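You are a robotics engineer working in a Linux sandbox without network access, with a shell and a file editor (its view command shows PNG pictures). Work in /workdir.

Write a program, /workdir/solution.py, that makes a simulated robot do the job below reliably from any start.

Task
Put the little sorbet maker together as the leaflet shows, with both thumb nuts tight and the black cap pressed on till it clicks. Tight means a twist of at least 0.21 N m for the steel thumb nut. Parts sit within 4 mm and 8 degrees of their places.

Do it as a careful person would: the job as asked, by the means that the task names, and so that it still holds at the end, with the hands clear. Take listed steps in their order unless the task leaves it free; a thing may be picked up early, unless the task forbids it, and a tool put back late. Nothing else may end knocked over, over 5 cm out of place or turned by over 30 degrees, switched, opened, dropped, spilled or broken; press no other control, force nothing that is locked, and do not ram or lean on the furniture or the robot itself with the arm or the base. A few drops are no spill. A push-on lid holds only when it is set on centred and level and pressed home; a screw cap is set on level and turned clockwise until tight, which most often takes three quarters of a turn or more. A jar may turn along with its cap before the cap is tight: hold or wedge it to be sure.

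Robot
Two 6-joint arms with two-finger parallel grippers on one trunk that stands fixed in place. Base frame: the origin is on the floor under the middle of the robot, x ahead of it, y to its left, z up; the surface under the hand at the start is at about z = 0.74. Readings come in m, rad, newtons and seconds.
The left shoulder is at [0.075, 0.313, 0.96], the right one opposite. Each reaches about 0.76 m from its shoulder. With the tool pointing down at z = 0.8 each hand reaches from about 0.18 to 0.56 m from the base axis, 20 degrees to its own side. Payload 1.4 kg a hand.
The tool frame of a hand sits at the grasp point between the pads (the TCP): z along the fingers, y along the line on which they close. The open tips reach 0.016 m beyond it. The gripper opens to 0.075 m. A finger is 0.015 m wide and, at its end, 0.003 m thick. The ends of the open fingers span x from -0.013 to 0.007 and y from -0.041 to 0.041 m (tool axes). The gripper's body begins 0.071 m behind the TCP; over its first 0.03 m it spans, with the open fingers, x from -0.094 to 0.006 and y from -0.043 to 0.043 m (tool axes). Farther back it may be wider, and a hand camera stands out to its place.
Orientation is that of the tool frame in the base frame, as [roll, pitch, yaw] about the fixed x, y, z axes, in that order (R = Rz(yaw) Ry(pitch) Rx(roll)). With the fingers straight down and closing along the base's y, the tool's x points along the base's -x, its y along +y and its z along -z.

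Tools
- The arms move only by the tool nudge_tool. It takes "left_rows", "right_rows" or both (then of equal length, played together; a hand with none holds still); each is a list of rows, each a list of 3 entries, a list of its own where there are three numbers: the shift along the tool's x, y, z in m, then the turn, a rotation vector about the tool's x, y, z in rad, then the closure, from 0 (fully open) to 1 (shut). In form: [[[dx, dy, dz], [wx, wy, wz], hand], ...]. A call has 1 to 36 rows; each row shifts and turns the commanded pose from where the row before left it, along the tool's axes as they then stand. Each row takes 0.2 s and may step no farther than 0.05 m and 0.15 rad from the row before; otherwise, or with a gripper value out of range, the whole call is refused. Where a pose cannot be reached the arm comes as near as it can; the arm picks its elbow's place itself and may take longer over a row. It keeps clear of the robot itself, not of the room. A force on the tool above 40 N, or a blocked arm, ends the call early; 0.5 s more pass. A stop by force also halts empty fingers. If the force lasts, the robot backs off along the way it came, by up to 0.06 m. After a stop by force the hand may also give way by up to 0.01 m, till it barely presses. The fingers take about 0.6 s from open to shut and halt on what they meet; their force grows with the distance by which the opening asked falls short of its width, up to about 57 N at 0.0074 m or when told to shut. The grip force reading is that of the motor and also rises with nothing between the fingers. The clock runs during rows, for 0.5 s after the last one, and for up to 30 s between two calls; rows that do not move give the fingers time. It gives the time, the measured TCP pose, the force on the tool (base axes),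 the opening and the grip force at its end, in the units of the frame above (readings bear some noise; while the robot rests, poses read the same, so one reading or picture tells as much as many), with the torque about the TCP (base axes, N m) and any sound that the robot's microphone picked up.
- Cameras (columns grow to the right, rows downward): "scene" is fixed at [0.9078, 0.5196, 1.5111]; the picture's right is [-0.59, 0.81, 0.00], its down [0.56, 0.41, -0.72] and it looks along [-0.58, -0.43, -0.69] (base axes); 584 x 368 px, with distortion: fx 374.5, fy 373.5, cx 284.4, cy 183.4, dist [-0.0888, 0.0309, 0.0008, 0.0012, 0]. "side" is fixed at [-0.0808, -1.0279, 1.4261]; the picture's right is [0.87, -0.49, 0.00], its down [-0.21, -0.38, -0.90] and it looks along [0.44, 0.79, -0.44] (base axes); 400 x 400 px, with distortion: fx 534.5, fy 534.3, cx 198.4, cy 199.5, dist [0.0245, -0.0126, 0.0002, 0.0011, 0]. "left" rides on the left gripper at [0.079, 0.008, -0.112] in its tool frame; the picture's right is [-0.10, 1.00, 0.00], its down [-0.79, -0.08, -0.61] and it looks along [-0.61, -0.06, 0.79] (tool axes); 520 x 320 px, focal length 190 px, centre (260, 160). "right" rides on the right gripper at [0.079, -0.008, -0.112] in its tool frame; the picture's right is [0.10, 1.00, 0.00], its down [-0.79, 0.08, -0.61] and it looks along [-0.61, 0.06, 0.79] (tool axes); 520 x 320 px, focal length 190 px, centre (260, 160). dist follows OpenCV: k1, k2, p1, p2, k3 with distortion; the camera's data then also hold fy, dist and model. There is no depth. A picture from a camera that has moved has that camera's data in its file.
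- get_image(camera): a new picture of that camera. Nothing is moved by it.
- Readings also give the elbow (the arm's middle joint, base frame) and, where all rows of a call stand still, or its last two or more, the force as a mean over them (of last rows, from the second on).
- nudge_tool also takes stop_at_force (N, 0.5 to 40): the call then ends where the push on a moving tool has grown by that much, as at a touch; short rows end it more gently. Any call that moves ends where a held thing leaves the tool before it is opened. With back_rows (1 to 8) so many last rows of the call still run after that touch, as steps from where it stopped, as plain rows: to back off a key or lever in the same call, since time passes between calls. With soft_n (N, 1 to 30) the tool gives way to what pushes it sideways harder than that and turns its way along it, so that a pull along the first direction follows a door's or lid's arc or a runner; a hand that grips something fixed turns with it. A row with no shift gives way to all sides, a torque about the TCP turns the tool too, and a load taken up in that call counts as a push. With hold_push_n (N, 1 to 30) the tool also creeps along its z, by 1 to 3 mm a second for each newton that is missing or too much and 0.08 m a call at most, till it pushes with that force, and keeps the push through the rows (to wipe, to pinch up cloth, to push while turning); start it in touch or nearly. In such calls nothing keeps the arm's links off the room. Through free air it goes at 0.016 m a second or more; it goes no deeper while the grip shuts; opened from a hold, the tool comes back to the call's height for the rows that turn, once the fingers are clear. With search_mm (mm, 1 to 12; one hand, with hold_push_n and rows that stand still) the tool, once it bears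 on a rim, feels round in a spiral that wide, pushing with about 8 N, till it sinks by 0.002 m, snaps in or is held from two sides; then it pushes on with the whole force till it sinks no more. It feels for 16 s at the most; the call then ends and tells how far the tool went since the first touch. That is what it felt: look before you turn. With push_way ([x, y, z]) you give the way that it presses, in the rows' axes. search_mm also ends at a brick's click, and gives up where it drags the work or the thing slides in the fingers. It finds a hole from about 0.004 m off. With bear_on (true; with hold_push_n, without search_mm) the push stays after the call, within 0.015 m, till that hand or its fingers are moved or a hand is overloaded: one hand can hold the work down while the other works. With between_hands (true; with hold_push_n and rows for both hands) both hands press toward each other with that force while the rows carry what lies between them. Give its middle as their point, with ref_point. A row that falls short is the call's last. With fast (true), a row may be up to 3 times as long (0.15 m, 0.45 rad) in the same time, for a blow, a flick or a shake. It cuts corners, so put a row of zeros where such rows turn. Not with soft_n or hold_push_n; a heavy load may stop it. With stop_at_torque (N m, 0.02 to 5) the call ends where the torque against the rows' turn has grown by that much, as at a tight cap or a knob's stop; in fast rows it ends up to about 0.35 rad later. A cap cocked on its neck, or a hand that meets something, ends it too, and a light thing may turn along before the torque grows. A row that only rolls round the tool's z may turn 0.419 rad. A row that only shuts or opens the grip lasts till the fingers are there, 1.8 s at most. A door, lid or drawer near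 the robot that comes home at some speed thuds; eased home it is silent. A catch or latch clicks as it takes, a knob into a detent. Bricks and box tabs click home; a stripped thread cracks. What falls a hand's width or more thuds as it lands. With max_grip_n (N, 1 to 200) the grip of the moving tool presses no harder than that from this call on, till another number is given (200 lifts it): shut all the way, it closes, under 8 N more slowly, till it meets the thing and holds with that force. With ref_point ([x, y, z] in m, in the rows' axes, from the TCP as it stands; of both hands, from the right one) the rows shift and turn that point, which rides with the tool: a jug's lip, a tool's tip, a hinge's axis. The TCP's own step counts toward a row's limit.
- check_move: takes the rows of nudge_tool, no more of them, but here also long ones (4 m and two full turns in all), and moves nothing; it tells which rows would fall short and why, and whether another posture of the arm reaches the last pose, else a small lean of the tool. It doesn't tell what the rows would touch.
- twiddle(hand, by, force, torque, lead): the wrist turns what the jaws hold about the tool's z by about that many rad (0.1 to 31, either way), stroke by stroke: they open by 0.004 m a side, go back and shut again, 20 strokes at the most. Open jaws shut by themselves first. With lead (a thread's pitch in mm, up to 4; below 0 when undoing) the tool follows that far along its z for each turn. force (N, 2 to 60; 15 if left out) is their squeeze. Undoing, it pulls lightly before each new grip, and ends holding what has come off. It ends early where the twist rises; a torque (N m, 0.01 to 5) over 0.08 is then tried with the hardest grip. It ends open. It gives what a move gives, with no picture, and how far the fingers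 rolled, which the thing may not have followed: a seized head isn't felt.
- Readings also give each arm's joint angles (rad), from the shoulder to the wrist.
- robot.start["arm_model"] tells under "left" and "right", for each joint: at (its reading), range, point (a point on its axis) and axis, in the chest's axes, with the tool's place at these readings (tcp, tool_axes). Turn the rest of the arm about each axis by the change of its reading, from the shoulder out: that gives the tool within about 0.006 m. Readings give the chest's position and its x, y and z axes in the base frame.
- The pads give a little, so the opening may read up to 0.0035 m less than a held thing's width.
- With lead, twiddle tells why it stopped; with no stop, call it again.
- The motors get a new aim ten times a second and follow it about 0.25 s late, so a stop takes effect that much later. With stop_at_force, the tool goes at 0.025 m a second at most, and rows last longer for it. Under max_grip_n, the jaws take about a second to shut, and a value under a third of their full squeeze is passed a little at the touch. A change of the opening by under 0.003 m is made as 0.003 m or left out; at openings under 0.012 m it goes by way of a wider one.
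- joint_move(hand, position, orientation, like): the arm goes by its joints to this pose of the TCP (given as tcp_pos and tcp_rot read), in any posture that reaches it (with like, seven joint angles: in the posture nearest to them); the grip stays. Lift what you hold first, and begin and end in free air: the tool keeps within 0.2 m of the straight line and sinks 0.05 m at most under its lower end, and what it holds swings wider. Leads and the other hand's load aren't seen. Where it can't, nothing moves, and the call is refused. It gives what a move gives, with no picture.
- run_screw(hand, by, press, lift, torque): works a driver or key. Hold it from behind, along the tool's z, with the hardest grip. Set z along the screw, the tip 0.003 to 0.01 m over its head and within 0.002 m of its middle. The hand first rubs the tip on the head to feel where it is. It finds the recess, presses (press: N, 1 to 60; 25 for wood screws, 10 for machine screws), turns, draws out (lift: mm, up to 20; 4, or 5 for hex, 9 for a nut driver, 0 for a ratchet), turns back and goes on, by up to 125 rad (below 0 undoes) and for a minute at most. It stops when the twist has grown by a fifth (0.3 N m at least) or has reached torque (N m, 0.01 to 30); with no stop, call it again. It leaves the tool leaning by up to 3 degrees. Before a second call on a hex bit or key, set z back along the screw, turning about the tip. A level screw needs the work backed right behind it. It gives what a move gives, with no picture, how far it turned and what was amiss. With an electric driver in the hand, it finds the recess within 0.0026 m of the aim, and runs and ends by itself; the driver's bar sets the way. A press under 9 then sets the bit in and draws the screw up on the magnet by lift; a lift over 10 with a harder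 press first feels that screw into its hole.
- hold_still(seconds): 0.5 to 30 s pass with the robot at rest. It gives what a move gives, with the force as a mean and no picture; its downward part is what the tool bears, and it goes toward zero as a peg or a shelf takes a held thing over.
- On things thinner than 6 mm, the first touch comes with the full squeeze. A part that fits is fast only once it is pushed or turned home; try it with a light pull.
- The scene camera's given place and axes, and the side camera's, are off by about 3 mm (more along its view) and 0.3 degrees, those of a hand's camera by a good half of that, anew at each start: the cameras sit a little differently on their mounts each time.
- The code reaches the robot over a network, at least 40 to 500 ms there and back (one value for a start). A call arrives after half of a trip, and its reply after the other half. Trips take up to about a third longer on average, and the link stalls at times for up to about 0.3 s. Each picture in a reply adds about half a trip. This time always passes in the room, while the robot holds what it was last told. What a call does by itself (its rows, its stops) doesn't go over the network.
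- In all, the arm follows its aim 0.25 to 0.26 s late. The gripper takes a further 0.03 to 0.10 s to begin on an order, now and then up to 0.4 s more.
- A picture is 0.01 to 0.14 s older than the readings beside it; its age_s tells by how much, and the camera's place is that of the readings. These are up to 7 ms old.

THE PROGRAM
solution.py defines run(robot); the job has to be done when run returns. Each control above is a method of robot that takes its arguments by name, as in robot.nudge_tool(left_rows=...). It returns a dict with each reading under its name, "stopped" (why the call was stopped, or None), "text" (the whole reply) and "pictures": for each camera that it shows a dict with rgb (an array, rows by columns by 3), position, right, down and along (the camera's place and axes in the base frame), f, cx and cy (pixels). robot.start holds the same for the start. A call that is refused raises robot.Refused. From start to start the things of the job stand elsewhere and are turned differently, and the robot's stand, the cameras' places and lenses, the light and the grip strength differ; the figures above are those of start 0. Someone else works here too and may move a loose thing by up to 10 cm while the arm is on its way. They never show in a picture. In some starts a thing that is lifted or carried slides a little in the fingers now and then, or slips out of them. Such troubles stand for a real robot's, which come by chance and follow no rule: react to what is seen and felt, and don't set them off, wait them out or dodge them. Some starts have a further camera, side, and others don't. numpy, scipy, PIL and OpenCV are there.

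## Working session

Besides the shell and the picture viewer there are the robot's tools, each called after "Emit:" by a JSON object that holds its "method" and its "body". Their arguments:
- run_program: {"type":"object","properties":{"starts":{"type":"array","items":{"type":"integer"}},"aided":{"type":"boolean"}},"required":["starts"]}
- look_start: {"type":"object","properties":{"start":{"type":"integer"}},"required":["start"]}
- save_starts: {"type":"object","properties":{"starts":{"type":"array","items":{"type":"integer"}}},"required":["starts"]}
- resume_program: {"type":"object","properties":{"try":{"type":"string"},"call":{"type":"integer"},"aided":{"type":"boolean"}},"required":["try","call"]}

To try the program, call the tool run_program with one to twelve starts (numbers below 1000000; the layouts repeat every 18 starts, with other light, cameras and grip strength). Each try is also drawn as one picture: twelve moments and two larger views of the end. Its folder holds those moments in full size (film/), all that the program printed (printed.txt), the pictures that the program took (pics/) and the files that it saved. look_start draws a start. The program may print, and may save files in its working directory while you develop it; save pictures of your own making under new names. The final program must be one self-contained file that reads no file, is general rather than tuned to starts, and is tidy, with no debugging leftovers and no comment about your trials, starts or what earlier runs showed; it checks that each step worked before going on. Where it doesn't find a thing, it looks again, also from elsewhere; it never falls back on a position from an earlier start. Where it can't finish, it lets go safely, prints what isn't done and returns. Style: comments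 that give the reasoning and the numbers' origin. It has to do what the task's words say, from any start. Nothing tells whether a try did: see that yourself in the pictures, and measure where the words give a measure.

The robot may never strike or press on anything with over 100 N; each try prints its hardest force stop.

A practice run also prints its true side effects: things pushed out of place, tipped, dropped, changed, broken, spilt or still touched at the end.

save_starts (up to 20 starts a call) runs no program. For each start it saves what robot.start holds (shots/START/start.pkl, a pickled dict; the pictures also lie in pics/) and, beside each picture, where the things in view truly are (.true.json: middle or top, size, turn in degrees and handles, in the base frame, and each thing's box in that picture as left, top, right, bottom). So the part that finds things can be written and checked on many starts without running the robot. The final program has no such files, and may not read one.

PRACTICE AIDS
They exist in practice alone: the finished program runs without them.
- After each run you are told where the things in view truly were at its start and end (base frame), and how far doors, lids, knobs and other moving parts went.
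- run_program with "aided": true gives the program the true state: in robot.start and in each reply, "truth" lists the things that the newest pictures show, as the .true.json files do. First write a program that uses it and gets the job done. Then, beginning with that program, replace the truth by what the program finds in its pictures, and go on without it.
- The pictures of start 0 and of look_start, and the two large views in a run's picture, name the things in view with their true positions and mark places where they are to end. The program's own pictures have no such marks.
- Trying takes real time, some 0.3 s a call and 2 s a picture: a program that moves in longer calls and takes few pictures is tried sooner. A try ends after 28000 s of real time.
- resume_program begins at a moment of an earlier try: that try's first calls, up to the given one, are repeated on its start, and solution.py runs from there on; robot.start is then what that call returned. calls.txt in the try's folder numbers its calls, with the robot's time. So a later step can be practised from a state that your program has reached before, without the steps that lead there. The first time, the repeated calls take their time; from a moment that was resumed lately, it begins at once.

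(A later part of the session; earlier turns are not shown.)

```bash
cd /workdir && cat src/j_scene.py src/h_find.py
```

```text
# ----------------------------------------------------------------------------
# The scene: moving about in it, looking at it and keeping track of its things.
# ----------------------------------------------------------------------------
# Postures of the left arm (the right one mirrors them). The survey's were picked so that their pictures cover
# the table and together pin down the arm's errors; the hand stays above everything that can stand there.
MIRROR = {"left": np.ones(6), "right": np.array([-1, 1, 1, 1, -1, -1])}
PARK = np.array([0.95, -0.15, 0.1, 1.2, 0.0, 0.0])
SURVEY = np.array([[-0.05, 0.08, 0.03, 1.38, -0.26, 0.05], [-0.44, 0.17, 0.22, 1.28, 0.86, 0.44],
                   [-0.60, 0.31, 0.04, 1.35, 0.68, 1.42], [-0.55, 0.59, -0.57, 0.98, -0.44, 1.59],
                   [-0.27, -0.47, 0.69, 0.72, 0.39, 1.47], [-0.24, -0.79, 0.28, 1.32, -0.11, 1.43],
                   [-0.18, -0.59, 0.72, 0.73, -0.01, -0.35], [-0.86, 0.73, -0.97, 1.37, 0.21, 0.02],
                   [-0.81, 0.50, -0.44, 1.25, 0.03, -0.63], [-0.76, 0.32, -0.21, 1.28, -0.11, -1.09],
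                   [-0.30, -0.14, 0.82, -0.17, -0.79, -1.19], [0.82, 0.38, -0.07, 1.38, -0.67, -1.46]])
# Before anything is found: as high as the tallest part, and as the leaflets beyond x = 0.52 m.
UNSEEN = Body(Shape("unseen").slab((180, 900), (-800, 800), (700, 945)).slab((520, 900), (-800, 800), (700, 1010)),
              np.eye(4))


# The part of the table on which things may lie (x, y).
AREA = np.array([0.19, -0.6]), np.array([0.66, 0.6])
TALL = PAIL, CAN, DASHER
# A part that seems to lean by less than this (degrees) stands upright; small parts' fits are the least sure.
LEAST_LEAN = {PAIL: 5, CAN: 5, DASHER: 5, LID: 5, BRIDGE: 2, NUT: 8, CAP: 10}


def arm_as_body(arm):
    """What an arm hides from the other hand's camera."""
    frames, cube = arm.frames, grid([1, 1, 1], 1)
    shape = Shape("arm").slab((-82, -6), (-36, 36), (-210, -105)).slab((-6, 108), (-24, 24), (-146, -96))
    for corners in gripper_corners(arm.opening):
        shape.block((corners[:, None] + 1.5 * MM * cube).reshape(-1, 3))
    joints = np.vstack([frames[2:5, :3, 3], apply(frames[4], WRIST_MOTOR[1])])
    for link in itertools.pairwise(apply(inv(frames[6]), joints)):
        shape.block((np.array(link)[:, None] + 0.033 * cube).reshape(-1, 3))
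    return Body(shape, frames[6])


def set_upright(body):
    if tilt(body.pose) < LEAST_LEAN.get(body.shape, 0) * DEG:
        middle = shift(body.shape.middle)
        body.pose = upright((body.pose @ middle)[:3, 3], heading(body.pose)) @ inv(middle)


def slab(centre, reach, top):
    """A square of the table's space in which something may stand."""
    return Body(Shape("slab").slab(*[(-reach / MM, reach / MM)] * 2, (0, top / MM)), shift(*centre[:2], 0))


def top_of(bodies):
    return max(apply(body.pose, body.shape.hull)[:, 2].max() for body in bodies)


def align(view, body, others, reach=0.012):
    """The shift across the line of sight that puts body's edges on those in the picture."""
    sight = unit(apply(body.pose, body.shape.middle) - view.camera[:3, 3])
    right = unit(np.cross(view.camera[:3, 1], sight))
    pose, _ = search([view], body.shape, [body.pose], grid([reach] * 2, 0.7 * MM) @ [right, np.cross(sight, right)], others)
    return pose[:3, 3] - body.position


def register(view, bodies, others=()):
    """Correct a camera's pose by bodies whose places are known; far from the survey's postures it is some mm off."""
    shown = [visible_edges(view, body, [*bodies, *others])[3].sum() for body in bodies]
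    if max(shown) > 60:
        view.set_camera(shift(-align(view, bodies[np.argmax(shown)], [*bodies, *others])) @ view.camera)
    fixed = [Body(body.shape, body.pose, [1e-5] * 6) for body in bodies]
    view.spread = LOOSE_VIEW
    view.set_camera(*fit([view], fixed, others, (4, 3, 2, 1.5, 1), trust=0.1))


class Scene:
    def __init__(self, robot):
        self.robot = robot
        self.arms = [Arm(robot, side) for side in SHOULDER]
        self.rng = np.random.default_rng(0)
        self.things = []
        self.assembled = []         # the pail and what is in it or on it
        self.hazards = [UNSEEN]     # where something may stand that has not been found
        self.last_view = {}

    def other(self, arm):
        return self.arms[arm is self.arms[0]]

    def part(self, shape):
        return next(body for body in self.things if body.shape is shape)

    def but(self, *bodies):
        """All other things, with the held ones where the hands now have them."""
        for arm in self.arms:
            if arm.held:
                arm.held.pose = arm.pose @ arm.grip
        return [body for body in self.things if body not in bodies]

    def room(self, arm, opening=None, without=(), postures=None):
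        """The space for arm with the fingers at opening, while the other arm stays or takes these postures."""
        other = self.other(arm)
        centres, radii = arm_balls(joint_frames(other.side, np.array(postures or [other.q])), hand_balls(other.opening))
        big = radii > 0.01
        return Room(arm, self.but(arm.held, *without) + self.hazards, arm.opening if opening is None else opening,
                    apply(arm.grip, arm.held.shape.skin()) if arm.held and arm.held not in without else None,
                    (centres[:, big].reshape(-1, 3), np.tile(radii[big], len(centres))))

    def full_room(self, arm, opening, without):
        """The space that arm will have once the other one is parked."""
        return self.room(arm, opening, without, [PARK * MIRROR[self.other(arm).side]])

    def ceiling(self):
        """The height of the tallest thing that stands loose."""
        return top_of(self.but(self.part(BENCH), *(arm.held for arm in self.arms)))

    def overhead(self, arm, q):
        """Postures over q in which the hand and its load are above all loose things, the least changed first."""
        room, frames = self.room(arm), arm.true_frames(q, 0.0)
        across = frames[1, :3, 1]
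        changes = sorted(itertools.product(range(-5, 6), range(3)), key=lambda change: np.hypot(*change))
        hands = np.array([moved(frames[6], np.r_[0.06 * back * np.cross(EZ, across), 10 * DEG * lean * across])
                          for lean, back in changes])
        lowest = (apply(hands, room.hand[:, :3])[..., 2] - room.hand[:, 3]).min(1)
        hands[:, 2, 3] += np.maximum(self.ceiling() + 0.02 - lowest, 0)
        postures = arm.solve(hands)
        postures = postures[joint_room(postures) > 0.05]
        return postures[room.gap(postures) > 0.012]

    def go(self, arm, *stops):
        """Go through postures by clear ways; between the inner ones, above all loose things."""
        corners = [arm.goal]
        for k, q in enumerate(stops):
            room = self.room(arm)
            if 0 < k < len(stops) - 1:
                room.bodies.append(slab([0.98, 0], 0.8, self.ceiling()))
            if np.abs(q - corners[-1]).max() > 0.002:
                corners += room.route(corners[-1], q, self.rng)
        stopped = arm.glide(corners[1:])
        if stopped or np.abs(arm.goal - arm.q).max() > 0.08:
            arm.relax()
            raise Trouble(f"the {arm.side} arm did not get where it was sent ({stopped})")
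        arm.learn()

    def travel(self, arm, q):
        """Go up, across and down to q, as someone may have moved a thing into any lower way."""
        self.go(arm, *([*self.overhead(arm, end), end][0] for end in (arm.goal, q)), q)

    def park(self, arm):
        """Take an arm out of the way; with a part in it, the hand stays over the table."""
        q = PARK * MIRROR[arm.side]
        if arm.held:
            q[0] *= 0.1
            q = [*self.overhead(arm, q), q][0]
        if np.abs(arm.goal - q).max() > 0.01:
            self.travel(arm, q)
            arm.resync()

    def look(self, arm):
        view = self.last_view[arm] = View(arm, self.robot.get_image(camera=arm.side)["pictures"][arm.side])
        view.blockers = [arm_as_body(self.other(arm))]
        arm.q = view.q
        return view

    def imagine(self, arm, q):
        """The view that the arm's camera would have in a posture; it has no picture."""
        view = copy.copy(self.last_view[arm])
        view.q, view.colour, view.spread = q, None, VIEW_SPREAD
        view.place(np.zeros(6))
        return view

    def lookouts(self, arm, centre, room, count, farthest=0.36):
        """Views that the arm's camera could have of centre, from postures drawn at random."""
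        # The wrist is bent no farther than in the survey, where the calibration holds.
        q = self.rng.uniform([-1.5, -1.0, -1.0, -0.4, -1.0, -1.7], [1.5, 1.3, 1.2, 1.42, 1.0, 1.7], (30000, 6))
        x, y, z = apply(inv(forward(arm.side, q) @ arm.mount()), centre[None])[:, 0].T
        # The gripper covers the picture's lower middle.
        q = q[(z > 0.13) & (z < farthest) & (np.abs(x) < 0.6 * z) & (y < -0.1 * z) & (y > -0.6 * z)][:500]
        views, blockers = [self.imagine(arm, posture) for posture in q[room.gap(q) > 0.02][:count]], [arm_as_body(self.other(arm))]
        for view in views:
            view.blockers = blockers
        return views

    def shift_with(self, body, pose):
        """Give body a new pose; the pail takes all that is in it along."""
        body.pose = pose
        for each in self.assembled:
            if each.base is body:
                each.pose = pose @ each.expected

    def sighted(self, views, body):
        """Fit a thing anew to close views, if they show enough of it."""
        others = self.but(body)
        pose, _ = search(views, body.shape, [body.pose], grid([0.01, 0.01, 0], 0.5 * MM), others)
        lean = 0.004 if tilt(body.pose) < 0.02 else 0.04
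        new = Body(body.shape, pose, [0.003, 0.003, 0.001, lean, lean, 0.08])
        fit(views, [new], others, trust=0.2)
        print('  sighted', body.shape.name, fmt(difference(new.pose, body.pose)), round(new.score, 2), round(new.seen))  #dbg
        record(views, [new], others)  #dbg
        if new.seen > 12 + 150 * body.shape.size:
            # Few of a large thing's edges fit by chance; of a small one's, up to 40 per cent do.
            if new.score < (0.33 if body.shape in TALL else 0.42):
                body.lost = True
                raise Trouble(f"the {body.shape.name} is not where it was")
            set_upright(new)
            self.shift_with(body, new.pose)

    def approach(self, arm, q, body):
        """Look down from over q, to see that body and the tall things near it are still where they were."""
        options, shown = [*self.overhead(arm, q), q][:20], []
        for posture in options:
            view = self.imagine(arm, posture)
            view.blockers = [Body(arm.held.shape, view.tool @ arm.grip)] if arm.held else []
            shown.append(visible_edges(view, body, self.but(body, arm.held))[3].sum())
        self.travel(arm, options[np.argmax(shown >= 0.6 * np.max(shown))])
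        view = self.look(arm)
        self.sighted([view], body)
        for thing in self.but(body, arm.held, *self.assembled[1:]):
            if thing.shape in TALL and norm(thing.position - body.position) < 0.3:
                self.sighted([view], thing)
        return view

    def look_over(self, low, high, count, views, known):
        """Take count more pictures of a part of the table, each of what the others have shown least."""
        middle = np.r_[(low + high) / 2, TABLE + 0.012]
        cells = middle + grid(np.r_[(high - low) / 2, 0], max(0.02, (high - low).max() / 30))

        def shown(view):
            away = view.camera[:3, 3] - cells
            return in_sight(view, cells, known) * np.sqrt(np.abs(unit(away)[:, 2])) * np.minimum(0.25 / norm(away), 1) ** 2

        for arm in self.arms:
            self.park(arm)
        taken, sight = [], 0.15 + sum(shown(view) for view in views) + np.zeros(len(cells))
        options = [view for arm in self.arms if not arm.held for centre in cells[self.rng.choice(len(cells), 4)]
                   for view in self.lookouts(arm, centre, self.room(arm), 20)]
        gains = [shown(view) for view in options]
        for _ in range(min(count, len(options))):
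            # Pictures from nearly the same place add little.
            fresh = [min([1] + [norm(view.camera[:3, 3] - old.camera[:3, 3]) / 0.12 for old in taken]) for view in options]
            k = np.argmax(np.log1p(gains / sight).sum(1) * fresh)
            sight += gains[k]
            taken.append(options[k])
        for arm in self.arms:
            for view in sorted((view for view in taken if view.arm is arm), key=lambda view: view.q[5]):
                self.park(self.other(arm))
                self.travel(arm, view.q)
                views.append(self.look(arm))
                register(views[-1], known)

    def locate(self, body):
        """Find a thing anew: where it was, then round there, then all over the table."""
        group = self.assembled if body.shape is PAIL else [body]
        others, centre, views = self.but(*group, *(arm.held for arm in self.arms)), body.position[:2], []
        # Till it is found, the arms keep above all places that it may have been moved to.
        self.hazards = [slab(centre, 0.1 + norm((body.shape.high - body.shape.low)[:2]) / 2, top_of(group))]
        try:
            # The more of the table has been seen, the less sure a find needs to be.
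            for reach, count, share in ((0.02, 3, 1), (0.13, 4, 0.95), (0.17, 4, 0.9), (1.0, 12, 0.9), (1.0, 12, 0.8)):
                low, high = np.clip([centre - reach, centre + reach], *AREA)
                self.look_over(low, high, count, views, [other for other in others if not other.lost])
                found = refine(views, body.shape, body.pose, others, 0.012, 0.15)
                found.score *= min(1, 0.3 + tinted(views, found))
                if found.score < SURE[body.shape]:
                    elsewhere = find(Plan(views, *np.clip([low - 0.1, high + 0.1], *AREA)), body.shape, others)
                    found = max(found, elsewhere, key=lambda each: each.score)
                print('  locate', body.shape.name, reach, fmt(difference(found.pose, body.pose)), found.score)  #dbg
                record(views, [found], others)  #dbg
                # What is in the pail hides some of its edges.
                if found.score > (share - 0.15 * (len(group) > 1)) * SURE[body.shape]:
                    set_upright(found)
                    twins = found.pose @ symmetries(body.shape)
                    self.shift_with(body, min(twins, key=lambda T: norm(difference(T, body.pose)[3:])))
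                    body.lost = False
                    return
        finally:
            self.hazards = []
        raise DeadEnd(f"the {body.shape.name} is nowhere to be seen")

    def survey(self):
        """Calibrate the arms and find the bench and all the parts."""
        for arm in self.arms:
            if arm.pose[2, 3] < 0.99:
                arm.follow(arm.straight(shift(0, 0, 1.0 - arm.pose[2, 3]) @ arm.target))
            self.go(arm, PARK * MIRROR[arm.side])
            arm.resync()
        views = []
        for arm in self.arms:
            for q in SURVEY:
                self.go(arm, q * MIRROR[arm.side])
                views.append(self.look(arm))
            self.go(arm, PARK * MIRROR[arm.side])
        tracks = calibrate(self.arms, views)
        plan, found = Plan(views, *AREA), []
        for shape in (BENCH, PAIL, CAN, LID, DASHER):
            found.append(find(plan, shape, found))
        level(self.arms, views, tracks, [body for body in found if body.score > 0.8 * SURE[body.shape]])
        self.things, self.hazards, self.assembled = found, [], [found[1]]
        plan = Plan(views, *AREA)
        for shape in (BRIDGE, CRANK, CAP, NUT, NUT):
            self.things.append(find(plan, shape, self.things))
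        for body in self.things:
            set_upright(body)
            print(body.shape.name, body.position.round(4), round(heading(body.pose) / DEG), round(tilt(body.pose) / DEG), round(body.score, 2))  #dbg
            body.lost = body.score < SURE[body.shape] and body.shape is not BENCH


# ----------------------------------------------------------------------------
# Finding a part anywhere on the table.
# ----------------------------------------------------------------------------
def resting(shape, step, leans, floors):
    """Poses in all headings (step in degrees), for each lean (pitch, roll) and floor (mm over the table)."""
    poses = []
    for pitch, roll in leans:
        lean = spin(1, pitch * DEG) @ spin(0, roll * DEG)
        lean = shift(-apply(lean, shape.middle)) @ lean
        folds = (shape.folds or 360) if pitch == roll == 0 else 1
        poses += [upright([0, 0, TABLE + floor * MM - apply(lean, shape.hull)[:, 2].min()], yaw * DEG) @ lean
                  for floor in floors for yaw in np.arange(0, 360 / folds, step)]
    return poses


def likely_poses(shape):
    """The usual poses of a shape, then the rarer ones. Small parts may lie on the board (8 mm) or lean on a rib."""
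    tipped = [(30, 0), (60, 0), (0, 60), (90, 0), (0, 90), (120, 0), (180, 0)]
    if shape is BENCH:
        return [[upright([0, 0, TABLE], yaw * DEG) @ shift(-BOARD.middle * [1, 1, 0]) for yaw in range(-3, 4)]]
    if shape is PAIL:
        return [resting(shape, 3, [(0, 0)], [0])]
    if shape is BRIDGE:
        return [resting(shape, 2, [(0, 0)], [0, 8, 20]) + resting(shape, 2, [(0, 22)], [8]),
                resting(shape, 2, [(0, 22), (3, 0), (0, 90)], [0, 12])]
    if shape is CRANK:
        return [resting(shape, 5, [(8, 0), (16, 0)], [0, 8]) + resting(shape, 5, [(0.1, 0)], [8]), resting(shape, 5, [(0, 88), (0, -88), (-40, 180)], [0, 8])]
    if shape in (NUT, CAP):
        return [resting(shape, 12, [(0, 0)], [0, 8]), resting(shape, 18, tipped, [0, 8])]
    return [resting(shape, 6, [(0, 0)], [0]), resting(shape, 4, [(0, 180)] + [(0, roll) for roll in (90, 80)], [0])]


def merit(views, body, others):
    """How well a fitted body explains the pictures; one that floats or is sunk in the table is no find."""
    floor = apply(body.pose, body.shape.hull)[:, 2].min() - TABLE
    if body.shape in (BENCH, PAIL, CAN, LID, DASHER):
        floor /= 5      # these are found before the table's height is known well
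    highest = 0.022 if body.shape in (BRIDGE, CRANK) else 0.011
    misplaced = max(-0.002 - floor, floor - highest, 0) / 0.004
    tint = tinted(best_views(views, body, others, 7), body)
    return body.score * min(1, 0.3 + tint) * np.exp(-misplaced ** 2)


# Over 18 layouts, true finds had a merit above this and false ones one below it.
SURE = {BENCH: 0.48, PAIL: 0.5, CAN: 0.46, DASHER: 0.5, LID: 0.65, BRIDGE: 0.68, CRANK: 0.55, NUT: 0.61, CAP: 0.58}


def find(plan, shape, others):
    """The body of this shape that the plan's pictures show best, with its merit as its score."""
    def tried(pose, turn):
        body = refine(plan.views, shape, pose, others, turn=turn)
        body.score = merit(plan.views, body, others) * has_room(shape, body.pose, others)
        return body

    best = Body(shape, shift(0, 0, -1))
    for poses in likely_poses(shape):
        places = plan.scan(BOARD if shape is BENCH else shape, poses, others, 2 if shape is PAIL else 6)
        found = [tried(pose, 0.0) for pose in places]
        found.sort(key=lambda body: -body.score)
        if found and found[0].score < SURE[shape] + 0.05 and shape not in (BENCH, PAIL):
            found += [tried(body.pose, 0.2) for body in found[:2]]
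        best = max([best, *found], key=lambda body: body.score)
        if best.score > SURE[shape]:
            break
    return best
```

```bash
cd /workdir && cat src/i_grasp.py src/f_parts.py src/h_plan.py
```

```text
# ----------------------------------------------------------------------------
# Choosing how to take a part, so that the same hold also lets it be set down.
# ----------------------------------------------------------------------------
# The fingers open by this much more than the part is wide; in tight places by less, at a cost.
SLACK = 0.016
SLACKS = ((SLACK, 0.0), (0.009, 2.0))
LIFT = 0.036    # lifts the fingertips, which reach 16 mm beyond the TCP, 20 mm clear
FLAT = 60 * DEG
ON_FLATS = 26.5 * MM    # a nut is 25 mm wide over its flats and 29 mm over its corners
HARDEST_PRESS = 44      # N; the arm's own flex takes a sixth of it, so the tool stays under the robot's stop at 40 N


def symmetries(shape):
    return spin(2, np.arange(shape.folds or 24) * 2 * np.pi / (shape.folds or 24))


@functools.cache
def holds(shape):
    """For each pinch: its width, the hand's poses in the part's frame, and their costs."""
    found = []
    for centre, axis, width, cost in shape.pinches:
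        across = EZ if abs(axis[2]) < 0.5 else EX
        frames = [make_pose(centre, np.c_[np.cross(y, across), y, across]) for y in (axis, -axis)]
        # The finger narrows to its tip, so the deeper the part sits the better; its middle is at x = -1 mm.
        leans, depths = (a.ravel() for a in np.meshgrid(np.arange(0, 360, 6) * DEG, np.arange(1, 14, 3) * MM))
        hands = np.concatenate([frame @ spin(1, leans) @ shift(np.c_[0 * depths + MM, 0 * depths, -depths])
                                for frame in frames])
        costs = cost + np.tile(depths / 0.008, 2) ** 2
        # Nothing but the pads may touch the part; inside the can they do so with their edges.
        balls, aloft = hand_balls(width + (SLACK if shape is CAN else 0.006)), shift(0, 0, 1)
        free = gap_to([Body(shape, aloft)], apply(aloft @ hands, balls[:, :3]), balls[:, 3]) > 0.002
        found.append((width, hands[free], costs[free]))
    return found


def way_in(hands):
    """The direction from which open fingers come: as upright as it can be along the pads."""
    y = hands[..., :3, 1]
    return unit(EZ - y * y[..., 2:])


def stance_cost(room, hands, lifts, leeway=0.0):
    """How awkward it is to have the hand at each pose, and lifted from it by each of lifts; inf if it cannot be."""
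    costs = np.where((hands[:, 2, 2] < -0.1) & (np.abs(hands[:, 2, 1]) < 0.6), 3 * hands[:, 2, 1] ** 2, np.inf)
    postures = []
    for lift in [np.zeros((len(hands), 3)), *lifts]:
        fine = np.flatnonzero(np.isfinite(costs))
        q = np.zeros((len(hands), 6))
        if len(fine):
            q[fine] = room.arm.solve(shift(np.broadcast_to(lift, (len(hands), 3))[fine]) @ hands[fine])
        spare = joint_room(q)
        costs += np.where(spare > 0.05, (0.1 / np.maximum(spare, 0.05)) ** 2, np.inf) / (1 + len(lifts))
        postures.append(q)
    for q, least in zip(postures, [1.5 * MM] + [4 * MM] * len(lifts)):
        fine = np.flatnonzero(np.isfinite(costs))
        for part in np.array_split(fine, len(fine) // 300 + 1) if len(fine) else ():
            gaps = room.gap(q[part]) + leeway
            costs[part] += np.where(gaps > least, (2 * least / np.maximum(gaps, least)) ** 2, np.inf)
    return costs


@dataclasses.dataclass
class Move:
    """One way to carry a part."""
    cost: float = np.inf
    arm: Arm = None
    body: Body = None
    width: float = 0.0          # of the part between the fingers
    opening: float = 0.0
    hand: np.ndarray = None     # the hand's pose in the part's frame
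    goal: np.ndarray = None     # the pose that the part is to have
    sweep: float = 0.0          # for a nut, how far the hand can turn round it, half of that to either side
    push: np.ndarray = None     # for the cap, the direction in which to press it


def hover_height(body, hands):
    """How far to lift the hand till its fingers are 20 mm clear of the part."""
    return np.maximum(apply(body.pose, body.shape.hull)[:, 2].max() - hands[..., 2, 3], 0) + LIFT


def setting_costs(room, hands, goals, rise):
    """For each hand and goal, the cost of bringing the part there from rise (m) above."""
    return stance_cost(room, (goals @ hands[:, None]).reshape(-1, 4, 4), [rise * EZ]).reshape(len(hands), -1)


def plan_move(arms, room_for, body, pinches, lift, goals, rise, leeway):
    """The least awkward move that takes body by one of the pinches, lifts it by lift (m) and brings it to a goal.

    Where it takes the part, the arm may use up leeway (m) of the room that it usually keeps.
    """
    best, turns = Move(), symmetries(body.shape)
    for (slack, tight), (width, hands, costs), arm in itertools.product(SLACKS, pinches, arms):
        hands, costs = hands[costs + tight < best.cost], costs[costs + tight < best.cost] + tight
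        if len(hands) == 0:
            continue
        room = room_for(arm, width + slack, without=[body])
        taking = (body.pose @ turns @ hands[:, None]).reshape(-1, 4, 4)
        lifts = [way_in(taking) * hover_height(body, taking)[:, None]] + ([lift * EZ] if lift > LIFT else [])
        taking = stance_cost(room, taking, lifts, leeway).reshape(len(hands), -1)
        fine = costs + taking.min(1) < best.cost
        if not fine.any():
            continue
        hands, costs, taking = hands[fine], costs[fine], taking[fine]
        setting = setting_costs(room, hands, goals, rise)
        costs = costs + taking.min(1) + setting.min(1)
        k = costs.argmin()
        if costs[k] < best.cost:
            turn = turns[taking[k].argmin()]
            best = Move(costs[k], arm, body, width, width + slack, turn @ hands[k], goals[setting[k].argmin()] @ inv(turn))
    return best


def stroke_within(sweep):
    """A stroke of whole flats brings the fingers back on flats; a loose nut also turns along by its corners."""
    return sweep // FLAT * FLAT or sweep


def plan_strokes(arms, room_for, nut, seat):
    """The best hold in which to run a nut down to its seat; short strokes cost more, as more of them are needed."""
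    best, (width, hands, costs), step = Move(), holds(NUT)[0], 10 * DEG
    goals, opening = seat @ spin(2, np.arange(36) * step), width + SLACK
    # Fingers that lie nearly level would rub on the bridge.
    costs = costs + (np.arccos(-hands[:, 2, 2]) / (58 * DEG)) ** 4
    for arm in arms:
        low, high = (setting_costs(room_for(arm, opening, without=[nut]), hands, goals, rise) for rise in (0.009, 0.05))
        for steps in (4, 5, 7, 8, 9, 13, 19):
            first = steps // 2
            total = np.mean([np.roll(low, k - first, 1) for k in range(steps + 1)], 0) + 0.2 * high
            total += costs[:, None] + 9 * FLAT / stroke_within(steps * step) + 10 / steps
            k, middle = np.unravel_index(total.argmin(), total.shape)
            if total[k, middle] < best.cost:
                goal = goals[middle] @ spin(2, (first - steps / 2) * step)
                hand = spin(2, heading(goal) - heading(nut.pose)) @ hands[k]
                best = Move(total[k, middle], arm, nut, width, opening, hand, sweep=steps * step)
    return best


def fingertip(hands):
    """The lower edge of the shut fingers' end (tool frame)."""
    return np.multiply.outer(np.where(hands[..., 2, 0] > 0, FINGER[0, 1], FINGER[0, 2]), EX) + FINGER[0, 0] * EZ


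def plan_press(arms, room_for, cap):
    """The best way to press on the cap's top with shut fingers.

    The soft joints need a command far beyond the touch, and the robot counts itself blocked once that is turned
    0.45 rad from the hand. So the posture should bend little; a push that leans away from the shoulder helps.
    """
    best, top = Move(), apply(cap.pose, CAP.high * EZ)
    hands = np.array([spin(2, yaw * DEG) @ spin(1, np.pi - pitch * DEG)
                      for yaw in range(-90, 91, 10) for pitch in range(-12, 61, 4)])
    hands = shift(top + 2 * MM * EZ) @ hands @ shift(-fingertip(hands))
    for arm in arms:
        costs = stance_cost(room_for(arm, 0.0, without=[cap]), hands, [LIFT * EZ])
        away = unit((top - SHOULDER[arm.side]) * [1, 1, 0])
        for hand, cost in zip(hands[np.isfinite(costs)], costs[np.isfinite(costs)]):
            J = jacobian(arm.true_frames(arm.solve(hand), 0.0), top)
            for lean in (0, 0.06, 0.12, 0.2, 0.3):
                bend = norm(J[3:] @ ((lean * away - EZ) @ J[:3] / STIFFNESS)) * HARDEST_PRESS
                total = 0.3 * cost + (bend / 0.36) ** 6 + (lean / 0.15) ** 2
                if total < best.cost:
                    best = Move(total, arm, cap, hand=inv(cap.pose) @ hand, push=unit(lean * away - EZ))
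                    best.bend = bend  #dbg
    return best


def standing(shape):
    """How a shape leans when it stands on the table; the crank's arm sinks till its end touches."""
    return spin(1, (9 if shape is CRANK else 0) * DEG)


def free_spots(shape, lean, bench, others):
    """Lists of poses in which shape can be set down with this lean, one for each of a few handy spots."""
    def beside_board(points):
        return BOARD.distance(apply(inv(bench.pose), points).reshape(-1, 3) * [1, 1, 0] + BOARD.middle * EZ)

    # The table's near edge is 0.265 m before the bench's origin, and its right edge 0.7 m beside it.
    corner = np.maximum(bench.position[:2] - [0.245, 0.65], [0.17, -1])
    places = grid([0.1, 0.45, 0], 0.02) + [corner[0] + 0.12, 0, 0]
    handy = norm(np.c_[places[:, 0] - 0.34, 0.5 * (np.abs(places[:, 1]) - 0.15)])
    lean = shift(-apply(lean, shape.middle)) @ lean
    turns = shift(0, 0, TABLE - apply(lean, shape.hull)[:, 2].min()) @ symmetries(CAN) @ lean
    skin, taken, others = shape.skin(), [], [other for other in others if other is not bench]
    for place in places[np.argsort(handy)]:
        if all(norm(place - old) > 0.06 for old in taken):
            # It has to stand wholly on the board or wholly off it.
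            on_board = beside_board(place)[0] <= 0
            poses = shift(place + on_board * BOARD.high * EZ) @ turns
            points = apply(poses, skin)
            edge = beside_board(points).reshape(len(poses), -1)
            free = ((edge <= 0) if on_board else (edge > 0.01)).all(1) & (points[..., :2].min(1) > corner).all(1)
            free &= gap_to(others, points, 0.0, table=False) > 0.025
            # Seen from 31 mm over the board, only what stands on it or round it comes nearer than 30 mm.
            points[..., 2] = TABLE + 0.039
            free &= gap_to([bench], points, 0.0, table=False) > 0.03
            if free.mean() >= 0.1:
                taken.append(place)
                yield poses[free]

# ----------------------------------------------------------------------------
# The parts, measured (mm) by fitting these shapes to close pictures of them.
# Each has its origin under its axis and z up, as it is to sit in the end.
# ----------------------------------------------------------------------------
TABLE = 0.74
STUD_X, STUD_TOP = 98, 197


def pail_shape():
    pail = Shape("pail", 2.5, folds=2)
    pail.turned([(0, 0), (71, 0), (83, 141), (74, 141), (63, 14), (0, 14)], smooth=[4])
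    for radius, z in ((73, 16), (74, 31), (80.5, 106), (81.5, 120)):     # the two hoops
        pail.circle(radius, z)
    pail.turned([(51, 14), (51, 30), (43.3, 30), (43.3, 14)], smooth=[0, 3])    # the ring for the can
    for side in (1, -1):
        pail.box(sorted((80 * side, 113 * side)), 28.5, (159, 172))
        pail.box(sorted((80 * side, 88 * side)), 28, (87, 159))
        pail.turned([(4, 172), (4, STUD_TOP - 0.5), (0, STUD_TOP - 0.5)], at=(STUD_X * side, 0))
    return pail.paint(GREEN, [(x, y, 166) for x in (-106, -87, 87, 106) for y in (-9, 9)])


def dasher_shape():
    dasher = Shape("dasher", folds=2).turned([(5.8, 12), (5.8, 165), (0, 165)], smooth=[0])
    dasher.box(9, 9, (165, 185)).turned([(3.4, 185), (3.4, 196), (0, 196)])
    dasher.box(72, 6, (0, 12)).box(6, 72, (0, 12)).box(48.6, 5.3, (87, 96)).box(5.3, 48.6, (51, 60))
    for side in (1, -1):
        blade = sorted((24.3 * side, 36.1 * side))
        dasher.box(blade, 6.4, (12, 102)).box(6.4, blade, (12, 66))
    return dasher


def bridge_shape():
    bridge = Shape("bridge", 2, folds=2).box(224, 30, (0, 12))
    for x, radius in ((-STUD_X, 4.9), (0, 7), (STUD_X, 4.9)):
        bridge.circle(radius, 0, (x, 0)).circle(radius, 12, (x, 0))
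    return bridge.paint(GREEN, [(x, y, 8) for x in (-80, -55, -25, 25, 55, 80) for y in (-7, 7)])


def crank_shape():
    crank = Shape("crank", 1.2, folds=1).box(24, 24, (0, 18)).box((12, 73.5), 13.7, (11, 17))
    crank.outline(rectangle(10, 10), 0).outline(rectangle(10, 10), 18)
    crank.paint(GREEN, [(-8, 0, 9), (0, 8, 9), (0, -8, 9), (20, 0, 14), (35, 0, 14)])
    crank.paint(RED, [(66, 0, z) for z in (32, 40, 48, 56)])
    return crank.turned([(5.5, 17), (11, 34.5), (11, 57), (6, 66), (0, 66)], at=(66, 0), smooth=[1])


def bench_shape():
    """The fixed board for the small parts, and what stands round it and must be left alone."""
    bench = Shape("bench", 4, folds=1).box((-160, 30), 250, (0, 8))
    for x, y, top in (((-20, 20), (55, 65), 20), ((-20, 20), (-65, -55), 20), ((-82, -42), (-42, -32), 19)):
        bench.box(x, y, (8, top))
    bench.box((-172, -122), (190, 480), (0, 8)).circle(68, 4, (-27, 256)).edge((67, -270, 0), (67, 150, 0))
    # The other kit's roof, column and small parts, and the other leaflets, which lean toward the robot.
    for x, y, top in (((-97, 43), (186, 326), 36), ((-164, -130), (202, 234), 94), ((-165, -129), (245, 480), 40),
                      ((67, 300), (-750, -272), 268), ((67, 300), (152, 650), 268)):
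        bench.slab(x, y, (0, top))
    # Our leaflet leans back.
    bench.block(np.array([(x, y, z) for y in (-272, 152) for x, z in ((67, 0), (255, 268), (300, 268), (300, 0))]) * MM)
    return bench


BENCH, PAIL, DASHER, BRIDGE, CRANK = bench_shape(), pail_shape(), dasher_shape(), bridge_shape(), crank_shape()
BOARD = Shape("board", 2, folds=1).box((-160, 30), 250, (0, 8))
CAN = Shape("can", 2).turned([(0, 0), (42, 0), (42, 135), (40, 135), (40, 4), (0, 4)], smooth=[4])
LID = Shape("lid").turned([(0, 0), (38.5, 0), (38.5, 7), (46, 7), (46, 10.5), (14, 10.5), (14, 27), (6.7, 27),
                           (6.7, 0)], smooth=[2, 8])
NUT = Shape("nut", 1, folds=6).prism(hexagon(25.5), 7, 18).turned([(4, 0), (9, 0), (9, 7)]).circle(4, 18)
CAP = Shape("cap", 1).turned([(0, 0), (10.8, 0), (10.8, 14.5), (9.3, 17), (5.5, 19.2), (0, 20.2)], smooth=[2, 3, 4])
CAP.paint(BLACK, grid([5, 5, 0], 5) + [0, 0, 10])


def level_axes(step, end=180):
    angle = np.arange(0, end, step) * DEG
    return np.c_[np.cos(angle), np.sin(angle), 0 * angle]


# The can is wider than the gripper opens, so it is taken by its wall. A higher cost marks a less firm hold.
CAN.pinch((41, 0, 124), EX, 2)
DASHER.pinch((0, 0, 154), level_axes(15), 12)
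LID.pinch((0, 0, 20), EX, 28)
BRIDGE.pinch((0, 0, 7), EY, 30).pinch((0, 0, 6), EZ, 12, cost=3)
BRIDGE.pinch((0, 0, 10), EY, 30, cost=2).pinch((12, 0, 9), EY, 30, cost=8)
CRANK.pinch((0, 0, 11), EY, 24).pinch((66, 0, 46), level_axes(15), 22, cost=6).pinch((0, 0, 9), EZ, 18, cost=6)
# On the corners that the pictures show of a nut the fingers close to 25 mm and hold flat; on its sides, only to 28.
NUT.pinch((0, 0, 13), EX, 28.9).pinch((0, 0, 13), level_axes(15, 60)[1:], 28.9, cost=3)
CAP.pinch((0, 0, 10), EX, 22)

# ----------------------------------------------------------------------------
# Keeping clear of things. The arm is a set of balls: rows of x, y, z, radius.
# ----------------------------------------------------------------------------
FAR = 0.04          # clearance beyond this is not told apart
# The trunk's beam, its mast and the two arms' feet, as check_move shows them, with 8 mm to spare.
TRUNK = Shape("trunk").slab((-300, 158), (-545, 545), (0, 860)).slab((-200, -10), (-85, 85), (0, 2000))
for _y in (-300, 300):
    TRUNK.slab((0, 116), (_y - 56, _y + 56), (800, 1008))
WRIST_MOTOR = np.outer([0.035, 0.064], EZ)     # the motor of the wrist's yaw stands out along its axis
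OTHER_ARM_GAP = 0.04    # the robot stops an arm that comes this near the other


def hand_balls(opening):
    """The fingers as points, then the gripper's body, its motor and the camera on its rod (tool frame)."""
    balls = []
    for z in np.r_[16, 11, 6, 0, -7:-70:-10.3] * MM:
        x0, x1, thick = (np.interp(-z, -FINGER[:, 0], FINGER[:, k]) for k in (1, 2, 3))
        # Far from the tips an error in the hand's lean tells more, so they get some room.
        balls += [[x, side * (opening / 2 + y), z, max(-0.06 * z, 0)] for side in (1, -1) for y in (0, thick)
                  for x in np.linspace(x0, x1, 2 + int((x1 - x0) / 0.016))]
    balls += [[x, y, -0.087, 0.023] for x in np.linspace(-0.078, -0.006, 4) for y in (-0.028, 0, 0.028)]
    balls += [[-0.044, 0, z, 0.038] for z in (-0.115, -0.14, -0.166)]
    balls += [[x, 0, -0.125, 0.014] for x in (0, 0.02, 0.04, 0.06)] + [[0.084, 0, -0.12, 0.026]]
    return np.array(balls)


def link_centres(frames, first, count):
    """Points along the link that starts at a joint."""
    share = np.linspace(0, 1, count)[:, None]
    return frames[..., first, None, :3, 3] * (1 - share) + frames[..., first + 1, None, :3, 3] * share


def arm_balls(frames, hand):
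    """Centres and radii of the hand's balls and then of the wrist's, the forearm's and the upper arm's."""
    links = [apply(frames[..., 4, :, :], WRIST_MOTOR), link_centres(frames, 3, 3), link_centres(frames, 2, 8),
             link_centres(frames, 1, 8)]
    return np.concatenate([apply(frames[..., 6, :, :], hand[:, :3])] + links, -2), np.r_[hand[:, 3], [0.042] * 21]


def gap_to(bodies, centres, radii, table=True):
    """The least gap between balls (..., n, 3) and bodies or the table."""
    gaps = np.minimum(centres[..., 2] - TABLE * table - radii, FAR)
    reach = np.broadcast_to(radii, gaps.shape)
    for body in bodies:
        back = inv(body.pose)
        own = (centres.reshape(-1, 3) @ back[:3, :3].T + back[:3, 3]).reshape(centres.shape)
        near = np.maximum(body.shape.low - own, own - body.shape.high).max(-1) < reach + FAR
        if near.any():
            gaps[near] = np.minimum(gaps[near], body.shape.distance(own[near]) - reach[near])
    return gaps.min(-1)


class Room:
    """The space that one arm has, among some bodies and the other arm in some postures."""

    def __init__(self, arm, bodies, opening, carried=None, other=None):
        self.arm, self.bodies = arm, bodies
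        self.hand = hand_balls(opening)
        if carried is not None:
            self.hand = np.vstack([np.c_[carried, np.zeros(len(carried))], self.hand])
        self.other = other

    def gap(self, q):
        """Clearance (m) of each posture in q; below zero where it collides."""
        q = np.atleast_2d(q)
        if len(q) == 0:
            return np.zeros(0)
        centres, radii = arm_balls(self.arm.true_frames(q, 0.0), self.hand)
        gaps = gap_to(self.bodies, centres[:, :-8], (radii + 0.005 * (radii > 0.01))[:-8])
        # The robot judges its own body by its readings.
        frames = joint_frames(self.arm.side, q)
        centres = arm_balls(frames, self.hand)[0]
        gaps = np.minimum(gaps, gap_to([Body(TRUNK, np.eye(4))], centres[:, :-8], radii[:-8]) + 0.008)
        # Only the hand's outlying parts can meet the own arm.
        tips = np.linalg.norm(self.hand[:, :3] - [-0.044, 0, -0.166], axis=1) > 0.11
        some = np.flatnonzero(tips)[::-3]
        own = norm(centres[:, some, None] - centres[:, None, -16:]) - radii[some, None] - radii[-16:]
        gaps = np.minimum(gaps, own.min((1, 2)))
        if self.other is not None:
            some = np.flatnonzero((radii > 0.01) | (np.arange(len(radii)) % 8 == 0))
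            low, high = centres.min((0, 1)) - 0.15, centres.max((0, 1)) + 0.15
            for centre, radius in zip(*self.other):
                if np.all((centre > low) & (centre < high)):
                    apart = (norm(centres[:, some] - centre) - radii[some]).min(1) - radius
                    gaps = np.minimum(gaps, apart - OTHER_ARM_GAP + 0.005)
        return gaps

    def route(self, start, goal, rng, wanted=0.018):
        """Joint corners of a clear way, by two random trees grown toward each other."""
        ends = np.array([start, goal])
        end_gaps = self.gap(ends)

        def clear(a, b):
            # Near a tight start or goal the way may be as tight as they are.
            path = np.linspace(a, b, 2 + int(np.abs(b - a).max() / 0.025))
            needed = (end_gaps - 0.002 + 0.03 * np.abs(path[:, None] - ends).max(2)).min(1)
            return np.all(self.gap(path) >= np.minimum(needed, wanted))

        if clear(start, goal):
            return [goal]
        trees = [[[start]], [[goal]]]   # each node is kept as the way that leads to it
        for attempt in range(1500):
            mine, theirs = trees[attempt % 2], trees[1 - attempt % 2]
            sample_q = np.clip(start + rng.random() * (goal - start) + rng.normal(0, 0.45, 6), Q_MIN + 0.1, Q_MAX - 0.1)
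            way = min(mine, key=lambda w: norm(w[-1] - sample_q))
            q = way[-1] + (sample_q - way[-1]) * min(1, rng.uniform(0.15, 0.7) / norm(sample_q - way[-1]))
            if not clear(way[-1], q):
                continue
            mine.append(way + [q])
            rest = min(theirs, key=lambda w: norm(w[-1] - q))
            if clear(q, rest[-1]):
                corners = mine[-1] + rest[::-1] if attempt % 2 == 0 else rest + mine[-1][::-1]
                short = [0]
                while short[-1] < len(corners) - 1:
                    short.append(next(k for k in range(len(corners) - 1, short[-1], -1)
                                      if k == short[-1] + 1 or clear(corners[short[-1]], corners[k])))
                return [corners[k] for k in short[1:]]
        raise Trouble("no clear way was found")
```

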